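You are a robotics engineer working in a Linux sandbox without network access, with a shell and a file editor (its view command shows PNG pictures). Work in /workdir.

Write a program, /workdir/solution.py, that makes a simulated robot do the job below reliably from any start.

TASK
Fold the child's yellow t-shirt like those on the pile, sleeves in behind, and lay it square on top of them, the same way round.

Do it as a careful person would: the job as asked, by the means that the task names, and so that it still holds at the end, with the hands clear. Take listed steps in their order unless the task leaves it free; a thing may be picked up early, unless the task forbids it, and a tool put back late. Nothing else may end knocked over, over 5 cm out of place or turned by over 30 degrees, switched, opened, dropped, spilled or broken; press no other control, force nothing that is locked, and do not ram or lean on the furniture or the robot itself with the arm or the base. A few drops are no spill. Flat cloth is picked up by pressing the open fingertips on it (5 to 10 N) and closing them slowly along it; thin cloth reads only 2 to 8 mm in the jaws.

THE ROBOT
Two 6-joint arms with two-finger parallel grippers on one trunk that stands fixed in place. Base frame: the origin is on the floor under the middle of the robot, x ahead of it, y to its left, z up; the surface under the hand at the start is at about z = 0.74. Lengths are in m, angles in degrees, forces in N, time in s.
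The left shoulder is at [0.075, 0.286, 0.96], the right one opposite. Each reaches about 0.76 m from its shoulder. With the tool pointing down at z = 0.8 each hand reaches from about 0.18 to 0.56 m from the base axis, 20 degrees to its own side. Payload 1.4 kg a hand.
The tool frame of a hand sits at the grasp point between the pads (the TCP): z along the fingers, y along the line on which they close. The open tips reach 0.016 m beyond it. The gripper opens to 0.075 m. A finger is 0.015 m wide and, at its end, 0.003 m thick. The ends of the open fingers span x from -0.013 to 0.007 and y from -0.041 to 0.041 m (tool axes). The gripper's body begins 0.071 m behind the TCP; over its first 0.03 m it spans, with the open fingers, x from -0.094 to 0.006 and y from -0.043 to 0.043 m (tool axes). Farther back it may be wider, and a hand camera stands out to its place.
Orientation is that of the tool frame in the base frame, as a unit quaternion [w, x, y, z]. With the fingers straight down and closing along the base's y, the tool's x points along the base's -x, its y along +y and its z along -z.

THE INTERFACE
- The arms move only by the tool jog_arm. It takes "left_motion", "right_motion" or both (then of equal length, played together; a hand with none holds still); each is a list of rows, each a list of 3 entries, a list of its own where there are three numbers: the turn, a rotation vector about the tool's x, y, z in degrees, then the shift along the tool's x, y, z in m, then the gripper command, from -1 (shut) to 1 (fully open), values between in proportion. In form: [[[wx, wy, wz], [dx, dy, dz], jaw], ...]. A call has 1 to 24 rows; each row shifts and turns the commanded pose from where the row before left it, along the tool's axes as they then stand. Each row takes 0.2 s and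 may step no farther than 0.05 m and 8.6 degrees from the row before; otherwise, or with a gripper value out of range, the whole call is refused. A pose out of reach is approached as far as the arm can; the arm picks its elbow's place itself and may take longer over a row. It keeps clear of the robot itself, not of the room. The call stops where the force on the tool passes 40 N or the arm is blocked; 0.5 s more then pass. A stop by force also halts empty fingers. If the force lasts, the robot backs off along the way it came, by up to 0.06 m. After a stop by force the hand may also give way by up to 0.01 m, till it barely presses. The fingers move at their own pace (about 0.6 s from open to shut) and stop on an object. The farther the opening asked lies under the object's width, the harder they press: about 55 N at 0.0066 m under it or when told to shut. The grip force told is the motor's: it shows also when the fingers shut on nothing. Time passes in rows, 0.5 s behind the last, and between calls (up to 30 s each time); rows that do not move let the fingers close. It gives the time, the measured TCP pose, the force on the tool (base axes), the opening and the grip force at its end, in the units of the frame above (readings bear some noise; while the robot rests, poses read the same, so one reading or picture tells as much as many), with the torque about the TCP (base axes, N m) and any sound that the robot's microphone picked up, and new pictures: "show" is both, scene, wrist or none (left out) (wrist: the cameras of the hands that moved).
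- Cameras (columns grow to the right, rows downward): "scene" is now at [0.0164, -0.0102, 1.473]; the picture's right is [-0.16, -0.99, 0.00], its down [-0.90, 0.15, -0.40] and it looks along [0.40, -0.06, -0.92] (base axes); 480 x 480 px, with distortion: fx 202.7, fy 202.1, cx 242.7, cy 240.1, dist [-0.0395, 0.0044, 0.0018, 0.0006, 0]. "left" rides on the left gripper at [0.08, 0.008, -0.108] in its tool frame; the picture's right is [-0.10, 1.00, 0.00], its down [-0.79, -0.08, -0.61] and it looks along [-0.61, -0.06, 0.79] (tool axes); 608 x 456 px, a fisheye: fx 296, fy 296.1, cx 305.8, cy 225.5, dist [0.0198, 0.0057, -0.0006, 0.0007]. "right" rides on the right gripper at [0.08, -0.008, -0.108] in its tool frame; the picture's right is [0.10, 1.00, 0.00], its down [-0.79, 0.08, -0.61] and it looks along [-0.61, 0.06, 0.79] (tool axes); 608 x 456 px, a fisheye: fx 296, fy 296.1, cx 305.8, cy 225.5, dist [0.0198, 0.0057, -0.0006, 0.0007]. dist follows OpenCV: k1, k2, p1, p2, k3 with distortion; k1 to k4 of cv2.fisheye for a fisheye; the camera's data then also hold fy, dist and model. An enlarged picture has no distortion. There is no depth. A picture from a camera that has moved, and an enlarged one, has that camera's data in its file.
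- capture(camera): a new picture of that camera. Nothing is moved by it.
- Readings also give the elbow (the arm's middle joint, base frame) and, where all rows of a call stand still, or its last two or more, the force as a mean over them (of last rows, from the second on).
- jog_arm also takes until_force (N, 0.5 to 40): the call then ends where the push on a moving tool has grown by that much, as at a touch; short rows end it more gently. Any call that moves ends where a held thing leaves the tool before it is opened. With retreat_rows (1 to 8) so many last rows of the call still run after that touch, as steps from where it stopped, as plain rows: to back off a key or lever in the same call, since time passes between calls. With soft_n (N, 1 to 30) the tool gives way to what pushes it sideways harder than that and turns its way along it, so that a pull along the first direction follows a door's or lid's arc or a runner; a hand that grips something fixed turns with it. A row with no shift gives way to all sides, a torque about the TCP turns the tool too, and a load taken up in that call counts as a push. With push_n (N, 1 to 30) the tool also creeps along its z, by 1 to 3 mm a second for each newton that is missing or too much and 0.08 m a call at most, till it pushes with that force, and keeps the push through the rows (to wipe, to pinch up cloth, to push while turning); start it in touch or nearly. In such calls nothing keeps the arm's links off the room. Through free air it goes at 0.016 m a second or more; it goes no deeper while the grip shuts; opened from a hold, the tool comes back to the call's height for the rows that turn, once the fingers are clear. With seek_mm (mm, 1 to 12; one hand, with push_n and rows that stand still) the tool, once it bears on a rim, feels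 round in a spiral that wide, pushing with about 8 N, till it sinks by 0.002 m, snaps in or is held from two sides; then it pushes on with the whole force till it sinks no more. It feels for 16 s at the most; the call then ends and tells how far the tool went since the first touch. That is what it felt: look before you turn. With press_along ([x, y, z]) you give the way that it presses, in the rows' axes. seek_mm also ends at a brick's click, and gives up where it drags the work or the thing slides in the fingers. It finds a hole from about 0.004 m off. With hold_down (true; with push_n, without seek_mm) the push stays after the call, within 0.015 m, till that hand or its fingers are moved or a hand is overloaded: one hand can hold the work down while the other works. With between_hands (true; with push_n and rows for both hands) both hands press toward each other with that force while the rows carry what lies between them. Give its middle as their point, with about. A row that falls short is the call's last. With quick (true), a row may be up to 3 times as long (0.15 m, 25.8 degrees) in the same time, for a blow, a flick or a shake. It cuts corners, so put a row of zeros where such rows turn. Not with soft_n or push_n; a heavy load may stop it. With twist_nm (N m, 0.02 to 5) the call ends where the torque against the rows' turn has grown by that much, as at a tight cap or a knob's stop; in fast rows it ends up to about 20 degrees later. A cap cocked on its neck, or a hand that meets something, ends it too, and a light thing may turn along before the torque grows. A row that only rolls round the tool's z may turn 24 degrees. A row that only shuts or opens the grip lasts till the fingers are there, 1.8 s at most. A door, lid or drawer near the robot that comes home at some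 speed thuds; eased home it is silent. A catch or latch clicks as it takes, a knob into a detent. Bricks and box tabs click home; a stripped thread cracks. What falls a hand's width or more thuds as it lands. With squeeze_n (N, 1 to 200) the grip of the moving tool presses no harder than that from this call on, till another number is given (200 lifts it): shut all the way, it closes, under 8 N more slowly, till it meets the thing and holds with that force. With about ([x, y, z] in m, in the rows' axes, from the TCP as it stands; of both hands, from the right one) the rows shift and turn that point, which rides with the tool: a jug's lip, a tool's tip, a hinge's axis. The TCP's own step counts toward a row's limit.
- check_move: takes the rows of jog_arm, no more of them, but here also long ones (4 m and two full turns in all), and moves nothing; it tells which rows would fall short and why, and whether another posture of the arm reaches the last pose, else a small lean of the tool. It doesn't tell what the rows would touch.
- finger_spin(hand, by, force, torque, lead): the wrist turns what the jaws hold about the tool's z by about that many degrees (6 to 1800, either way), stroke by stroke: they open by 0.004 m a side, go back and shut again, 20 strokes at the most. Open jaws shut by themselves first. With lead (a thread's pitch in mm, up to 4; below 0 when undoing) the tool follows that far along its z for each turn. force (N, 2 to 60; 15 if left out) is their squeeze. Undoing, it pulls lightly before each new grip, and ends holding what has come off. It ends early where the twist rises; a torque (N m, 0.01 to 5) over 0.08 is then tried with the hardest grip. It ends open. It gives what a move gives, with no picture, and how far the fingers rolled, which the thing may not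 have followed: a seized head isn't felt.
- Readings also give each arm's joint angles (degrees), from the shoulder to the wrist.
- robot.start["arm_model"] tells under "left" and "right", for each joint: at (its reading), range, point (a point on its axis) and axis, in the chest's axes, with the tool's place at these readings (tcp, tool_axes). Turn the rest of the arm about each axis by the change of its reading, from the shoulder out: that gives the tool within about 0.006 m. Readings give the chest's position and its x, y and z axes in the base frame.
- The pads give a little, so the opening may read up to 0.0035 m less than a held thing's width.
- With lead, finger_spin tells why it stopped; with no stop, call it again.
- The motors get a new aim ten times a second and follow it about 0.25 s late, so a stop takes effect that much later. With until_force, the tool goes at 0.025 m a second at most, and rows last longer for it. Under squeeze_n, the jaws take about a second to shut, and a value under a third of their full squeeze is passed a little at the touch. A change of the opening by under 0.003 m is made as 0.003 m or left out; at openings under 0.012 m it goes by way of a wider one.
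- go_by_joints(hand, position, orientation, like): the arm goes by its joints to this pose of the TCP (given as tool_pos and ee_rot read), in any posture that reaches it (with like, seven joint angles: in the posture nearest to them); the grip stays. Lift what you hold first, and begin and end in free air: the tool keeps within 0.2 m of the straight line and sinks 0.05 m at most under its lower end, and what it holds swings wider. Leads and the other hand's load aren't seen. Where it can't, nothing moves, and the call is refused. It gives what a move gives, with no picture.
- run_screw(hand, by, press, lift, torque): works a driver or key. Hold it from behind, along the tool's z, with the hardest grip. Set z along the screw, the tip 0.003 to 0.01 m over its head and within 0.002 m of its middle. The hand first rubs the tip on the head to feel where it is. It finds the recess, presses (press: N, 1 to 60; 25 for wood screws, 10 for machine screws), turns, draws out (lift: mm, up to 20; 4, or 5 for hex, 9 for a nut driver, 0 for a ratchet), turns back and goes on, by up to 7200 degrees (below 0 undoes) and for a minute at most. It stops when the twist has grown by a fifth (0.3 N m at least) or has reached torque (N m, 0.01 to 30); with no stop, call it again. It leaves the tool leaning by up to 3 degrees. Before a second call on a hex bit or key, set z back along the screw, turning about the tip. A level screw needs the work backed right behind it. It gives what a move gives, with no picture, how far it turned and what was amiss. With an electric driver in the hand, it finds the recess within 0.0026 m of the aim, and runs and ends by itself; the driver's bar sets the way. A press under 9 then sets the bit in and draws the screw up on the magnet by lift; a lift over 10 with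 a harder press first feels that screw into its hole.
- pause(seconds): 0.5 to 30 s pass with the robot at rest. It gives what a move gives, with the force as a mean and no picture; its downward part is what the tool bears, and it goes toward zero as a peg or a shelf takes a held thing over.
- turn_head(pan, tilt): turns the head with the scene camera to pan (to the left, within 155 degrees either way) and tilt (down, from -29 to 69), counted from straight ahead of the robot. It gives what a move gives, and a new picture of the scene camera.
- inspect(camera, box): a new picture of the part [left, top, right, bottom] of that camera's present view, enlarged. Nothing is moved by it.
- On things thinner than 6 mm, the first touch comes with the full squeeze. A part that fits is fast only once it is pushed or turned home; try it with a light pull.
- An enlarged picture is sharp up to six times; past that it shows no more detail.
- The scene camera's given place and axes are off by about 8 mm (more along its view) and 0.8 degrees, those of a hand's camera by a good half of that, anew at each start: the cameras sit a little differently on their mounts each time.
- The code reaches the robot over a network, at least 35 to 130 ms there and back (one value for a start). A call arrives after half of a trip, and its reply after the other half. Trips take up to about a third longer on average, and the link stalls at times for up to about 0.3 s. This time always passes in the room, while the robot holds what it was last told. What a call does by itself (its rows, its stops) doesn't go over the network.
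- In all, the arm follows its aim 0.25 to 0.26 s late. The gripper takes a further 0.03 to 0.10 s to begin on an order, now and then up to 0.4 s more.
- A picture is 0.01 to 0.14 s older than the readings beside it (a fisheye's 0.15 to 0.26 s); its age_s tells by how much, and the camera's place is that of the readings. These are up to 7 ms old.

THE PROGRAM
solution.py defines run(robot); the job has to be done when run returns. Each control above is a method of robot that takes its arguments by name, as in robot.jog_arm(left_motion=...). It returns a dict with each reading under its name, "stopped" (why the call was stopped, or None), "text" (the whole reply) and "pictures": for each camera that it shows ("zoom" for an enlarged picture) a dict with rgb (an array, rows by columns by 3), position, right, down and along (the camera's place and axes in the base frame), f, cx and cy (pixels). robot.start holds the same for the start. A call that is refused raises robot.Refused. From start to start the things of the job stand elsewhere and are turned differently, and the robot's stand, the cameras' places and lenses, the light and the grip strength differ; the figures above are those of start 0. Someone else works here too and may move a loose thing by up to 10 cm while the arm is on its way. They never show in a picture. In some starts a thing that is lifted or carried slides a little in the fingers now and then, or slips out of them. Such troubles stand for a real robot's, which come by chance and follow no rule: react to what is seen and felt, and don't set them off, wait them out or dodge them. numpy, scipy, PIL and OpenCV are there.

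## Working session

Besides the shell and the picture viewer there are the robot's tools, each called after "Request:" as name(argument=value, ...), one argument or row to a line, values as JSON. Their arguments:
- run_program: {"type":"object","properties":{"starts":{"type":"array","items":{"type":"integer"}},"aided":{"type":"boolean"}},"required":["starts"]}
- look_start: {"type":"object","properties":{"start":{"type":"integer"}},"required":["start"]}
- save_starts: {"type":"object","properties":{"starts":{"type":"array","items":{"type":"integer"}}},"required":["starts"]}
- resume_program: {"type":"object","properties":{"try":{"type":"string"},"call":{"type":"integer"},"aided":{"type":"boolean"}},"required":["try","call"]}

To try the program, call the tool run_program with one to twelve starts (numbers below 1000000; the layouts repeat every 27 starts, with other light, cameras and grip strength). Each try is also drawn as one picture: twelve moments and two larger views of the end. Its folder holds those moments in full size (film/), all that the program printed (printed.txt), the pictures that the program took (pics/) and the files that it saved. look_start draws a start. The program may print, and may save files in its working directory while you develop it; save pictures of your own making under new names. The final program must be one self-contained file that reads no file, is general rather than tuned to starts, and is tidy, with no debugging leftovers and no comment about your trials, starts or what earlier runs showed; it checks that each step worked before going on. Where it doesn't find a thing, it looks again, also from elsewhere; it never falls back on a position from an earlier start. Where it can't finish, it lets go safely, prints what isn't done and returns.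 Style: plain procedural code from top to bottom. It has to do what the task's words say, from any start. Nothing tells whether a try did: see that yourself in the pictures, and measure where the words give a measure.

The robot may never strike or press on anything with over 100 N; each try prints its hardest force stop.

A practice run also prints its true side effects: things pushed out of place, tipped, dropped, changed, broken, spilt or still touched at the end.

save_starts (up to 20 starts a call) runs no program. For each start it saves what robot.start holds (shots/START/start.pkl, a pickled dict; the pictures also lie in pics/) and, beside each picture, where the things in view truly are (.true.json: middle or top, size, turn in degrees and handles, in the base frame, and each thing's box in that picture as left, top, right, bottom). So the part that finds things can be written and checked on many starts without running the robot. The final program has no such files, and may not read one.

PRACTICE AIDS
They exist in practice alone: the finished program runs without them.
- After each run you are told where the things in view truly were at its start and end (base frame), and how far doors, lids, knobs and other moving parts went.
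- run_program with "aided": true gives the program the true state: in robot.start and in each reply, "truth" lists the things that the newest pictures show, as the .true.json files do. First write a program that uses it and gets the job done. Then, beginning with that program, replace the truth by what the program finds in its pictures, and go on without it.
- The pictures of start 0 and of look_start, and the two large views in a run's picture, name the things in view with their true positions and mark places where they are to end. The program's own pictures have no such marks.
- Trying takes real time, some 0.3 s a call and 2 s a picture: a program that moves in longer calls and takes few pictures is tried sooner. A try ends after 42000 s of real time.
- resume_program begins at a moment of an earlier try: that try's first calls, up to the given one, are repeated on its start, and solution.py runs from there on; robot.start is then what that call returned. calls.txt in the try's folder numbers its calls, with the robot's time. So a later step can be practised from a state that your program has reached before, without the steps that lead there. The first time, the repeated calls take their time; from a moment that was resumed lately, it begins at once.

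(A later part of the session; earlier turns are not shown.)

```bash
cd /workdir && wc -l dev/*.py && cat dev/main.py
```

```text
   404 dev/_probed.py
    14 dev/an3.py
    14 dev/an_perc.py
    33 dev/dry.py
    80 dev/dry2.py
    13 dev/dry3.py
    21 dev/e1.py
    95 dev/e10.py
   131 dev/e11.py
    32 dev/e2.py
    18 dev/e3.py
    17 dev/e4.py
     7 dev/e5.py
    16 dev/e6.py
    33 dev/e7.py
    72 dev/e8.py
    70 dev/e9.py
    55 dev/geo.py
     9 dev/h.py
    15 dev/ik.py
   172 dev/lib0.py
    10 dev/logs.py
   796 dev/main.py
   729 dev/main_025.py
   746 dev/main_026.py
     7 dev/mk.py
    11 dev/mont.py
    11 dev/p1.py
    27 dev/pile0.py
    14 dev/piles.py
    19 dev/pk.py
    13 dev/pl.py
    33 dev/plan.py
    10 dev/pr.py
    27 dev/probe.py
    71 dev/rest.py
    17 dev/seq.py
     7 dev/sl.py
    20 dev/strip.py
    13 dev/tab.py
    28 dev/tilt.py
    13 dev/tv.py
     1 dev/var.py
    57 dev/wrap.py
    19 dev/x1.py
    19 dev/x2.py
  4039 total
"""Fold the yellow t-shirt like those on the pile and lay it on top of them.

1. The shirt is lifted along one side-fold line and laid down crosswise with a
   reversal, which puts both sleeves behind and leaves a strip, face up.
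2. The pile stands beyond the left arm's reach, so it is slid in line with the
   strip, its collar end just below the strip's hem.
3. The strip is taken at its middle and drawn low over its own hem onto the
   pile, which halves it with the collar on top.
4. The pile is slid back to where it stood.

Headings are in degrees from the base's x; a garment's heading runs from its hem
to its collar. A place on the table is a pair (xy, heading).
"""
import cv2
import numpy as np
from scipy.ndimage import gaussian_filter, map_coordinates
from scipy.optimize import least_squares
from scipy.spatial.transform import Rotation

HANDS = ("left", "right")
SIDE = {"left": 1, "right": -1}
UP = np.array([0.0, 0.0, 1.0])
TIP = np.array([-0.003, 0.0, 0.016])  # middle of the fingertips, tool frame
EYE = np.array([0.08, 0.0, -0.108])   # the hand's camera, tool frame
BODY = np.array([[x, y, -0.071] for x in (-0.094, 0.006) for y in (-0.043, 0.043)])
FULL = 0.075                          # widest opening
TABLE = 0.742                         # height of cloth lying flat
PILE_TOP = 0.782
PUSH_HEIGHT = 0.748                   # fingertips level with the pile's lowest shirt
GYRATION = 0.089                      # radius at which the table's friction holds the pile
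LANE = 85.0                           # heading of the strip
BOTH_LAYERS = 0.0027                  # least opening with front and back in the jaws
EMPTY = 0.0008

# Half of the shirt's pattern: distance from the hem, distance from the middle.
PATTERN = np.array([[0, .1665], [.257, .1665], [.249, .203], [.343, .259], [.408, .150],
                    [.438, .068], [.452, .054], [.440, .035], [.436, 0]])

# Grid on which pictures are laid out as seen from above.
CELL = 0.002
CORNER = np.array([0.05, -0.86])
GRID = np.stack(np.mgrid[:480, :860], -1) * CELL + CORNER

# Places of the pile (x, y, heading) over which its pushes are planned.
PLACES = np.stack(np.mgrid[0.27:0.63:0.006, -0.70:0.0:0.015, -55:135:5], -1)
PLACE_STEP = PLACES[1, 1, 1] - PLACES[0, 0, 0]
HOPELESS = 30.0  # a cost, counted in pushes

now = {}  # the latest readings, and the opening last asked of each hand
T = dict(vn=0.100, vf=0.106, uf=0.395, more=0.010, back=0.205, hrev=0.19, gap=0.07, inside=0.002, w=0.05,
         h=0.085, bias=0.0, short=0.014, hend=0.028, prof=None, level=1.0, push=8, tilt=25, hover=0.005, pl0=0.25, pl1=0.09, lane=0.375)


class Unfinished(Exception):
    """A step of the job could not be done."""


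# ---------------------------------------------------------------- geometry

def axes(heading):
    """Unit vectors along a heading and to the left of it."""
    c, s = np.cos(np.radians(heading)), np.sin(np.radians(heading))
    return np.array([c, s]), np.array([-s, c])


def bearing(vector):
    return np.degrees(np.arctan2(vector[1], vector[0]))


def wrap(angle, period=360):
    return (angle + period / 2) % period - period / 2


def at(xy, z):
    return np.array([xy[0], xy[1], z])


def tipped(tilt, toward):
    """Rotation that leans downward fingers by tilt toward a heading."""
    return Rotation.from_rotvec(-np.radians(tilt) * at(axes(toward)[1], 0)).as_matrix()


def swung(yaw):
    return Rotation.from_euler("z", yaw, degrees=True).as_matrix()


def aim(yaw, tilt=0, toward=None):
    """Fingers down, closing across yaw, then leaned (toward yaw unless told)."""
    return tipped(tilt, yaw if toward is None else toward) @ swung(yaw) @ np.diag([-1.0, 1.0, -1.0])


def shoulder(hand):
    return np.array([0.06, 0.3 * SIDE[hand], 0.96])


def in_reach(hand, position, turn, most_roll=114):
    """Whether the arm gets to each position with room left in every joint, clear of table and stand."""
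    eye, fingers = position + turn @ EYE, turn[:, 2]
    clear = eye[..., 2] > np.where(eye[..., 0] < 0.203, 0.876, TABLE + 0.032)
    clear &= position[..., 2] + (BODY @ turn[2]).min() > TABLE + 0.016
    upper, fore, cuff = 0.264, 0.252, 0.074
    x, y, z = np.moveaxis(position + turn @ [-0.044, 0, -0.166] - shoulder(hand), -1, 0)
    r = np.hypot(x, y)
    out, across = np.stack([x / r, y / r, 0 * r], -1), np.stack([-y / r, x / r, 0 * r], -1)
    pitch = np.arctan2(out @ fingers, -fingers[2])
    r, z = r - 0.02 - cuff * np.sin(pitch), z + cuff * np.cos(pitch)
    span = np.clip(np.hypot(r, z), 0.15, 0.503)
    lift = np.arctan2(r, z) - np.arccos((upper**2 + span**2 - fore**2) / (2 * upper * span))
    elbow = np.pi + 0.24 - np.arccos((upper**2 + fore**2 - span**2) / (2 * upper * fore))
    unrolled = -np.cos(pitch)[..., None] * out - np.sin(pitch)[..., None] * UP
    roll = np.arctan2(unrolled @ turn[:, 1], unrolled @ turn[:, 0])
    joints = np.stack([lift, elbow, np.pi - pitch - lift - elbow, np.arcsin(across @ fingers), roll], -1)
    return clear & (span == np.hypot(r, z)) & np.all(np.abs(np.degrees(joints)) < [112, 171, 84, 84, most_roll], -1)


def reaching(hand, position, turn, opening, toward=None, most=75):
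    """The pose, its fingers leaned as little as the arm needs to get there, and as nearly
    toward a heading as that allows. Where no lean helps, the arm will go as far as it can."""
    outward = bearing(position - shoulder(hand))
    aside = 0 if toward is None else wrap(toward - outward)
    for share, limit in ((1, 30), (0.7, 30), (0.4, 30), (0, most))[3 * (toward is None):]:
        for tilt in sorted(range(-20, limit), key=abs):
            leaned = tipped(tilt, outward + share * aside) @ turn
            if in_reach(hand, position, leaned):
                return position, leaned, opening
    return position, turn, opening


def pinching(hand, spots, yaw, tilt):
    """The first of the spots that the hand reaches with both fingertips level, as (xy, yaw, tilt),
    its fingers as nearly as asked. Leaned farther, the camera would touch the table."""
    options = [(swing, lean) for swing in range(-30, 71, 5) for lean in range(-15, 44, 2)]
    options.sort(key=lambda option: 0.7 * abs(option[0]) + abs(option[1] - tilt))
    for xy in spots:
        for swing, lean in options:
            turn = aim(yaw + swing, lean)
            if in_reach(hand, at(xy, TABLE) - turn @ TIP, turn):
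                return xy, yaw + swing, lean
    raise Unfinished(f"the {hand} arm can't reach the cloth at {np.round(spots[0], 2)}")


def tips_at(hand, point, turn, opening, **limits):
    """Like reaching, with the middle of the fingertips at the point."""
    turn = reaching(hand, point - turn @ TIP, turn, opening, **limits)[1]
    return point - turn @ TIP, turn, opening


# ---------------------------------------------------------------- moving

def pose(hand):
    w, x, y, z = now[hand + "_ee_rot"]
    return np.array(now[hand + "_tool_pos"]), Rotation.from_quat([x, y, z, w]).as_matrix()


def jog(robot, rows, **options):
    """Play rows for one or both hands. False if they were stopped or fell short."""
    count = len(next(iter(rows.values())))
    for first in range(0, count, 24):
        part = {hand + "_motion": rows[hand][first:first + 24] for hand in rows}
        now.update(robot.jog_arm(**part, **options))
        for hand in rows:
            now[hand + "_asked"] = (part[hand + "_motion"][-1][2] + 1) * FULL / 2
        if now["stopped"] or "out of reach" in now["text"]:
            return False
    return True


def row(opening, turn=(0, 0, 0), shift=(0, 0, 0)):
    return [[float(a) for a in turn], [float(a) for a in shift], float(2 * opening / FULL - 1)]


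def fingertips(hand):
    position, turn = pose(hand)
    return position + turn @ TIP


def rows_through(keys, step, start=None):
    """Rows that go straight from key to key, each {hand: (position, turn, opening)}."""
    last = {hand: start[hand][:2] if start else pose(hand) for hand in keys[0]}
    rows = {hand: [] for hand in keys[0]}
    for key in keys:
        turns = {hand: Rotation.from_matrix(last[hand][1].T @ key[hand][1]) for hand in rows}
        count = 1 + int(max(max(np.linalg.norm(key[hand][0] - last[hand][0]) / step,
                                np.degrees(turns[hand].magnitude()) / 8) for hand in rows))
        for hand in rows:
            position, turn = last[hand]
            bit = turns[hand].as_rotvec() / count
            for _ in range(count):
                rows[hand].append(row(key[hand][2], np.degrees(bit), turn.T @ (key[hand][0] - position) / count))
                turn = turn @ Rotation.from_rotvec(bit).as_matrix()
            last[hand] = key[hand][:2]
    return rows


def try_move(robot, *keys, step=0.045, **options):
    """Go through the keys, and on to the next one where a row falls short. True if it arrived."""
    for _ in range(4):
        ran = jog(robot, rows_through(keys, step), **options)
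        if now["stopped"]:
            return False
        gaps = [max(np.linalg.norm(pose(hand)[0] - key[hand][0]) for hand in key) for key in keys]
        if ran or gaps[-1] < 0.02:
            return gaps[-1] < 0.05
        keys = keys[min(int(np.argmin(gaps)) + 1, len(keys) - 1):]
    return False


def move(robot, *keys, **options):
    if not try_move(robot, *keys, **options):
        raise Unfinished(f"a move ended short ({now['stopped'] or 'no way there'})")


def set_jaws(robot, hands, opening):
    jog(robot, {hand: [row(opening)] * 2 for hand in hands})


def reach_over(robot, above):
    """From where the hands are parked, by way of a high pose with the wrists unrolled."""
    halfway = {}
    for hand, (position, _, opening) in above.items():
        outward = (position - shoulder(hand))[:2]
        halfway[hand] = reaching(hand, at(position[:2] - 0.4 * outward + [0.1, 0], 0.95), aim(bearing(outward)), opening)
    move(robot, halfway, above, step=0.049)
    now.update(robot.pause(seconds=0.5))


def stand_aside(robot):
    """Raise both hands and park them out of the scene camera's view of the table."""
    raised, parked = {}, {}
    for hand in HANDS:
        side, opening = SIDE[hand], now[hand + "_asked"]
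        parked[hand] = np.array([0.15, 0.60 * side, 1.0]), aim(70 * side), opening
        position = pose(hand)[0]
        if np.linalg.norm(position - parked[hand][0]) > 0.15:
            xy = np.clip(position[:2] + [0, 0.1 * side], [0.3, -0.58], [0.45, 0.58])
            raised[hand] = reaching(hand, at(xy, 0.95), aim(bearing(xy - shoulder(hand)[:2])), opening)
        else:
            raised[hand] = parked[hand]
    move(robot, raised, parked, step=0.049)


# ---------------------------------------------------------------- seeing

def lens(camera):
    matrix = [[camera["f"], 0, camera["cx"]], [0, camera.get("fy", camera["f"]), camera["cy"]], [0, 0, 1]]
    basis = np.array([camera["right"], camera["down"], camera["along"]])
    return np.array(matrix, float), np.array(camera.get("dist", np.zeros(5)), float), basis


def pixels_of(camera, points):
    """Where points lie in a scene picture, its slight distortion aside."""
    matrix, _, basis = lens(camera)
    seen = (points - camera["position"]) @ basis.T @ matrix.T
    return seen[..., :2] / np.maximum(seen[..., 2:], 1e-6)


def rays_of(camera, pixels):
    matrix, dist, basis = lens(camera)
    undistort = cv2.fisheye.undistortPoints if camera.get("model") == "fisheye" else cv2.undistortPoints
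    flat = undistort(pixels.astype(float).reshape(-1, 1, 2), matrix, dist).reshape(-1, 2)
    rays = np.c_[flat, np.ones(len(flat))] @ basis
    return rays / np.linalg.norm(rays, axis=1, keepdims=True)


def meet(origin, rays, z):
    """Where rays meet the level z."""
    return origin[:2] + rays[:, :2] * ((z - origin[2]) / np.minimum(rays[:, 2:], -1e-3))


def colours(camera):
    """Masks of the picture, by hues taken against that of the red table top."""
    level = np.log(cv2.GaussianBlur(camera["rgb"], (0, 0), 0.8) + 4.0)
    green, blue = level[..., 1] - level[..., 0], level[..., 2] - level[..., 1]
    lit = level.max(-1) > np.log(35)
    table = lit & (green > -1.0) & (green < -0.48) & (blue > -0.36)
    if table.sum() > 2000:
        green, blue = green - np.median(green[table]), blue - np.median(blue[table])
    else:
        green, blue = green + 0.66, blue + 0.2
    yellow = lit & (green > 0.27) & (green < 0.75) & (blue < -0.39)
    teal = lit & (green > 0.78) & (blue > -0.05)
    either = cv2.morphologyEx((yellow | teal).astype(np.uint8), cv2.MORPH_CLOSE, np.ones((7, 7))) > 0
    return {"yellow": yellow, "teal": teal, "either": either, "red": lit & (green < 0.2) & (blue > -0.25)}


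def from_above(camera, mask, z):
    """The mask laid on the grid, as if all it shows were at the level z."""
    pixels = pixels_of(camera, np.dstack([GRID, np.full(GRID.shape[:2], z)])).astype(np.float32)
    return cv2.remap(mask.astype(np.float32), pixels, None, cv2.INTER_LINEAR) > 0.5


def largest(mask, hull=False):
    """The largest patch of a mask, without thin strays and with its holes filled."""
    solid = cv2.morphologyEx(mask.astype(np.uint8), cv2.MORPH_OPEN, np.ones((3, 3)))
    outlines = cv2.findContours(solid, cv2.RETR_EXTERNAL, cv2.CHAIN_APPROX_NONE)[0]
    patch = np.zeros_like(solid)
    if outlines:
        outline = max(outlines, key=cv2.contourArea)
        cv2.drawContours(patch, [cv2.convexHull(outline) if hull else outline], 0, 1, -1)
    return patch > 0


def distances(mask):
    """Distance of each grid cell from the mask's edge, below zero inside."""
    inside, outside = (cv2.distanceTransform(m.astype(np.uint8), cv2.DIST_L2, 0) for m in (mask, ~mask))
    return np.where(mask, 0.5 - inside, outside - 0.5) * CELL


def distance_at(field, xy):
    return map_coordinates(field, np.moveaxis((xy - CORNER) / CELL, -1, 0), order=1, mode="nearest")


def edge_rays(camera, colour):
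    """Rays through the edges of a colour. On the shirt, which fingers may hide, only those next to red."""
    masks = colours(camera)
    cloth = cv2.morphologyEx(masks[colour].astype(np.uint8), cv2.MORPH_OPEN, np.ones((5, 5)))
    rim = cloth > cv2.erode(cloth, np.ones((3, 3)))
< truncated lines 366-569 >
...shirt")
        heading, (along, across) = shirt["heading"], axes(shirt["heading"])
        near = [shirt["hem"] + (0.035 + 0.005 * i) * along + T['vn'] * across for i in range(4)]
        far = [shirt["hem"] + (T['uf'] - 0.01 * i) * along + T['vf'] * across for i in range(7)]
        held = take(robot, shirt, {"right": (near, heading, 0)}, 0.05)
        if held:
            # The right wrist leans out of the left arm's way.
            position = pose("right")[0] + at(0.015 * along - 0.015 * across, 0.04)
            move(robot, {"right": reaching("right", position, aim(held["right"][1], 30, 90), 0)}, step=0.03)
            return shirt, held | take(robot, shirt, {"left": (far, heading, 33)}, 0.05, likely=held["right"][2])
        stand_aside(robot)
    raise Unfinished("the shirt isn't where it was seen")


def fold_sleeves(robot):
    """Lift the shirt by its left fold line and lay it crosswise as a strip, sleeves behind."""
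    shirt, held = take_fold_line(robot)
    span = np.linalg.norm(held["left"][0] - held["right"][0]) + 0.004
    swing = {hand: held[hand][1] - shirt["heading"] for hand in HANDS}
    lane, lane_left = axes(LANE)
    end = np.array([max(T['lane'], shirt["hem"][0] + 0.075), 0.035]) + 0.035 * lane + 0.095 * lane_left

    def hold(xy, heading, height, tilt=20, extra=0.0, opening=0.0):
        along, across = axes(heading)
        return {"right": reaching("right", at(xy, TABLE + height), aim(heading + swing["right"]), opening),
                "left": reaching("left", at(xy + span * along - extra * across, TABLE + height + extra),
                                 aim(heading + swing["left"], tilt), opening)}

    def over_lane(out, height, extra=0.0, opening=0.0):
        return hold(end - out * lane_left, LANE, height, extra=extra, opening=opening)

    top, turning, out, extra = 0.37, T['hrev'], T['back'], T['more']
    heading = shirt["heading"] + 17
    start = held["left"][0] - (span + 0.03) * axes(heading)[0]
    carry_cloth(robot, hold(start, heading, 0.10, 33), hold(np.array([0.25, start[1] / 2 - 0.04]), 25, 0.2, 33),
                hold(np.array([0.26, -0.08]), 35, 0.31, 33), hold(np.array([0.27, -0.09]), 50, 0.36, 30),
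                hold(np.array([0.30, -0.04]), 70, top, 25), over_lane(0, top, extra / 2), step=0.035)
    # Going out lays down the lower sleeve; coming back covers it and turns the other one under.
    carry_cloth(robot, *[over_lane(out * s, top + (turning - top) * s, extra) for s in (1 / 3, 2 / 3, 1)], step=0.033)
    carry_cloth(robot, *[over_lane(out + (0.02 - out) * s, turning + (0.035 - turning) * s, extra * (1 - s))
                         for s in (1 / 3, 2 / 3, 1)], over_lane(0, 0.028), step=0.03)
    set_jaws(robot, HANDS, 0.03)
    move(robot, over_lane(-0.02, 0.045, opening=0.03), over_lane(-0.025, 0.12, opening=0.03))
    stand_aside(robot)


def look_at_strip(robot):
    return search(robot, find_strip, "shirt with its sleeves folded in", (0.4, 0.2), 0.36)


def fold_onto_pile(robot, pile):
    """Take the strip by both edges at its middle and draw it over its hem onto the pile."""
    for _ in range(3):
        strip = look_at_strip(robot)
        heading, (along, across) = strip["heading"], axes(strip["heading"])
        middle = strip["hem"] + (strip["length"] / 2 + T['bias']) * along
        band = strip["points"][np.abs((strip["points"] - middle) @ along) < 0.012] - middle
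        low, high = np.percentile(band @ across, [1, 99])
        grips = {"left": middle + (low + T['inside']) * across, "right": middle + (high - T['inside']) * across}
        yaws = {"left": heading - 180, "right": heading}
        held = take(robot, strip, {hand: ([grips[hand]], yaws[hand], T['tilt']) for hand in HANDS}, T['w'])
        if held:
            break
        stand_aside(robot)
    else:
        raise Unfinished("the strip isn't where it was seen")

    tips = {hand: (pose(hand)[0] + pose(hand)[1] @ TIP)[:2] + held[hand][2] for hand in HANDS}
    half = abs((tips["right"] - tips["left"]) @ across) / 2 + 0.004
    start = (tips["left"] + tips["right"]) / 2
    end = pile["place"][:2] - (pile["length"] / 2 - T['short']) * axes(pile["place"][2])[0]
    way = np.linalg.norm(end - start)

    def hold(gone, height, apart=0.0, opening=0.0):
        share = gone / way
        towards = heading + (pile["place"][2] - heading) * share
        key = {}
        for hand in HANDS:
            xy = start + (end - start) * share - SIDE[hand] * (half + apart) * axes(towards)[1]
            yaw = held[hand][1] + towards - heading
            key[hand] = tips_at(hand, at(xy - held[hand][2], TABLE + height), aim(yaw, T['tilt']), opening, toward=yaw)
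        return key

    h = T['h']; down = PILE_TOP - TABLE + T['hend'] - 0.012
    prof = T['prof'] or [(h * 0.6, h * 0.8), (h * 1.1, h), (0.26, h), (-0.10, h), (-0.03, max(0.08, h * 0.7))]
    keys = [hold(s if s > 0 else way + s, z - 0.012) for s, z in prof]
    carry_cloth(robot, *keys[:3], step=0.025, show="wrist")
    carry_cloth(robot, *keys[3:], hold(way, down), step=0.025, show="wrist")
    set_jaws(robot, HANDS, 0.03)
    move(robot, hold(way, down + 0.012, 0.015, 0.03), hold(way, down + 0.08, 0.025, 0.03))
    stand_aside(robot)


# ---------------------------------------------------------------- the pile

def slid(place, face, offset, length):
    """Where a push leaves the pile. It slides square to the face pushed (given as the push's
    heading from the pile's own) and turns with the push's offset to the left of its middle."""
    x, y, heading = place
    turn = np.degrees(-offset * length / GYRATION**2)
    dx, dy = length * np.sinc(turn / 360) * axes(heading + face + turn / 2)[0]
    return x + dx, y + dy, heading + turn


def contact(size, place, face, offset):
    """The point on the pile's face at which it is pushed."""
    along, across = axes(place[2] + face)
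    dx, dy = offset * across - np.where(face % 180, size["width"], size["length"]) / 2 * along
    return place[0] + dx, place[1] + dy


def pushers(undercuts):
    """Ways of holding a hand to push along the base's x, as (cost, hand, turn, opening), best first.
    With an undercut only the tips touch the pile, at its lowest shirt. Spread fingers keep its heading."""
    ways = []
    for hand in HANDS:
        for under in undercuts:
            for lean in (0, 20, -20, 38, -38):
                cost = 1 + 0.1 * undercuts.index(under) + abs(lean) / 150
                ways.append((cost, hand, tipped(lean, 90) @ aim(180, -under), 0 if lean else FULL))
                if abs(lean) < 30 and under >= 0:
                    ways += [(cost + 0.3, hand, tipped(lean, 90) @ aim(yaw, under + 22, 0), 0) for yaw in (90, -90)]
    return sorted(ways, key=lambda way: way[0] - 3 * way[3])


def chart_pushers(ways, free):
    """For each spot of a coarse grid and each heading in steps of 10 degrees, a bit for each way
    of holding a hand that can push from there."""
    spots = GRID[:350:5, :500:5]
    chart = np.zeros((*spots.shape[:2], 36), np.int64)
    for i in range(36):
        along = axes(10 * i)[0]
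        room = free(spots - 0.04 * along, 0.015, 0.015) & ((spots - T['pl1'] * along)[..., 0] > T['pl0'])
        tips = np.c_[spots[room] - 0.015 * along, np.full(room.sum(), TABLE + 0.006)]
        for bit, (_, hand, turn, _) in enumerate(ways):
            turn = swung(10 * i) @ turn
            chart[room, i] |= in_reach(hand, tips - turn @ TIP, turn, 104).astype(np.int64) << bit
    return chart


def pushes_from(place, size, ways, chart, count):
    """A range of pushes from a place, or from arrays of places. Gives the pushes (way, face, offset,
    length), their costs, and their outcomes (how sure, and the cell of PLACES where they end)."""
    face, share, length = np.meshgrid([0, 90, 180, 270], np.linspace(-1, 1, count),
                                      np.linspace(0.07, 0.46, 2 * count)**2, indexing="ij")
    offset = share * (np.where(face % 180, size["length"], size["width"]) / 2 - 0.042)
    after = slid(place, face, offset, length)
    i, j = (np.clip(np.round((a - low) / (5 * CELL)).astype(int), 0, most - 1)
            for a, low, most in zip(contact(size, after, face, offset * 0.85), CORNER, chart.shape))
    bits = np.bitwise_and.accumulate(chart[i, j, np.round((after[2] + face) / 10).astype(int) % 36], -1)
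    way = np.frexp(bits & -bits)[1] - 1  # the best of those that serve all along the push; -1 for none
    cost, spread = np.array([(way[0], way[3]) for way in ways] + [(HOPELESS, 0)], np.float32).T
    doubt = length / np.where(spread[way] > 0, np.where(face % 180, 0.14, 0.08), 0.045)
    cells = [np.clip((a - low) / step, 0, most - 1)
             for a, low, step, most in zip(after, PLACES[0, 0, 0], PLACE_STEP, PLACES.shape)]
    return (way, face, offset, length), cost[way] + 2 * length + doubt**2 / 6, [np.minimum(doubt, 2), *cells]


def plan_pushes(size, ways, chart, room, misfit):
    """The cost still to be expected after a push aimed at each of PLACES, for three grades of doubt."""
    moves = []
    for x, y, heading in np.moveaxis(PLACES, (2, 3), (0, 1)):
        _, cost, cells = pushes_from((x[:, :1, None, None, None], y[:1, :, None, None, None], heading[0, 0]), size, ways, chart, 7)
        index = np.ravel_multi_index([np.round(c).astype(int) for c in cells], (3, *room.shape))
        moves.append((cost.astype(np.float16), index.astype(np.int32)))
    value = np.minimum(misfit(PLACES), HOPELESS)
    for sweep in range(11):
        value = np.where(room, value, HOPELESS).astype(np.float32)
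        expected = np.array([gaussian_filter(value, [0.004, 0.004, 2.3] / PLACE_STEP * scatter, mode="constant", cval=HOPELESS)
                             for scatter in (1, 1.5, 2.8)])
        value = np.minimum(value, np.dstack([(cost + expected.take(index)).min((2, 3, 4)) for cost, index in moves]))
    return expected


def push_pile(robot, size, pile, way, face, offset, length, likely):
    """Make one push. False if the pile isn't where it was seen and no error of the hand is likely."""
    _, hand, turn, opening = way
    shift, skew = np.zeros(2), np.eye(3)
    aside, bulge = offset * (0.75 if opening else 1), 1 if face % 180 else 4  # the faces curve, the ends most

    def key(gone, height):
        place = slid(pile["place"], face, offset, max(gone, 0))
        ahead = min(gone, 0) - (0.013 if opening else 0.003) + bulge * aside**2 / 2
        xy = np.array(contact(size, place, face, aside)) + ahead * axes(place[2] + face)[0] - shift
        yaw = place[2] + face - np.degrees(bulge * aside) - bearing(skew[:, 0])
        return {hand: tips_at(hand, at(xy, height), swung(yaw) @ turn, opening, most=20)}

    reach_over(robot, key(-0.015, TABLE + 0.11))
    error = hand_error(robot, hand, pile) or likely
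    if error:
        shift, skew = error
        # The tips feel for the table, then ride just above it, below the pile's second shirt.
        down = key(-0.028, TABLE - 0.004)
        if try_move(robot, key(-0.03, TABLE + 0.07), key(-0.03, TABLE + 0.02), down, step=0.03):
            height = min(fingertips(hand)[2], TABLE + 0.012) + T['hover']
            jog(robot, rows_through([key(-0.028, height), key(-0.012, height)], 0.03, down))
            # Each stage starts from the measured pose, which takes up the arm's lag.
            stops = [-0.012, *np.linspace(-0.012, length - 0.008, 2 + int(length / 0.08))[1:], length]
            for begin, end in zip(stops, stops[1:]):
                keys = [key(gone, height) for gone in np.linspace(begin, end, 3 + int((end - begin) / 0.018))[1:]]
                if not jog(robot, rows_through(keys, 0.03)):
                    break
        position, turn = pose(hand)
        back = -0.025 * axes(slid(pile["place"], face, offset, length)[2] + face)[0]
        back[0] = max(back[0], 0.29 - position[0])
        try_move(robot, *[{hand: reaching(hand, position + at(back, up), turn, opening, most=20)} for up in (0.012, 0.11)])
    stand_aside(robot)
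    return bool(error)


def look_at_pile(robot, finder, expected):
    pile = search(robot, finder, "pile", expected[:2], 0.3)
    if finder is find_loaded_pile:
        pile["place"][2] = expected[2] + wrap(pile["place"][2] - expected[2], 90)
    return pile


def slide_pile(robot, size, pile, finder, misfit, strip=None):
    """Push the pile, looking after each push, till another isn't worth its cost. Gives where it then lies."""
    table = find_table(look(robot))

    def free(xy, from_edge, from_strip):
        return (distance_at(table, xy) < -from_edge) & (not strip or distance_at(strip["edges"], xy) > from_strip)

    ways = pushers((20, 10) if finder is find_loaded_pile or T.get('loaded') else (5, -15, 20))
    chart = chart_pushers(ways, free)
    expected = plan_pushes(size, ways, chart, np.dstack([free(PLACES[:, :, 0, :2], 0.05, 0.15)] * PLACES.shape[2]), misfit)
    likely = None
    for _ in range(16):
        pushes, cost, outcomes = pushes_from(pile["place"], size, ways, chart, 15)
        cost = cost + map_coordinates(expected, outcomes, order=1)
        now['value'] = cost.min()
        if misfit(pile["place"]) < min(cost.min(), 8):
            return pile
        if cost.min() >= HOPELESS:
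            break
        way, *push = (a.flat[cost.argmin()] for a in pushes)
        pushed = push_pile(robot, size, pile, ways[way], *push, likely)
        likely = None if pushed else (np.zeros(2), np.eye(3))
        pile = look_at_pile(robot, finder, slid(pile["place"], *push) if pushed else pile["place"])
    raise Unfinished("the pile doesn't come to its place")


def bring_pile(robot, home, strip):
    """Bring the pile into the strip's line, its collar end a little below the hem."""
    along, across = axes(strip["heading"])
    goal = np.r_[strip["hem"] - (T['gap'] + home["length"] / 2) * along, strip["heading"]]

    def misfit(places):
        off = places - goal
        aside = off[..., :2] @ across + np.radians(off[..., 2]) * home["length"] / 2
        return 2 * np.linalg.norm([off[..., :2] @ along / 0.022, aside / 0.009, off[..., 2] / 8], axis=0)**4

    return slide_pile(robot, home, home, find_pile, misfit, strip)


def return_pile(robot, home, pile, finder):
    """Slide the pile back to where it stood, the same way round."""
    def misfit(places):
        return 2 * np.linalg.norm((places - home["place"]) / [0.025, 0.025, 18], axis=-1)**4

    slide_pile(robot, home, look_at_pile(robot, finder, pile["place"]), finder, misfit)


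# ---------------------------------------------------------------- the job

def run(robot):
    now.update(robot.start, left_asked=FULL, right_asked=FULL)
    turn_head(robot, 0, 60)
    stand_aside(robot)
    fold_sleeves(robot)
    strip = look_at_strip(robot)
    home = search(robot, find_pile, "pile", (0.42, -0.45), 0.36)
    pile = bring_pile(robot, home, strip)
    fold_onto_pile(robot, pile)
    return_pile(robot, home, pile, find_loaded_pile)
```

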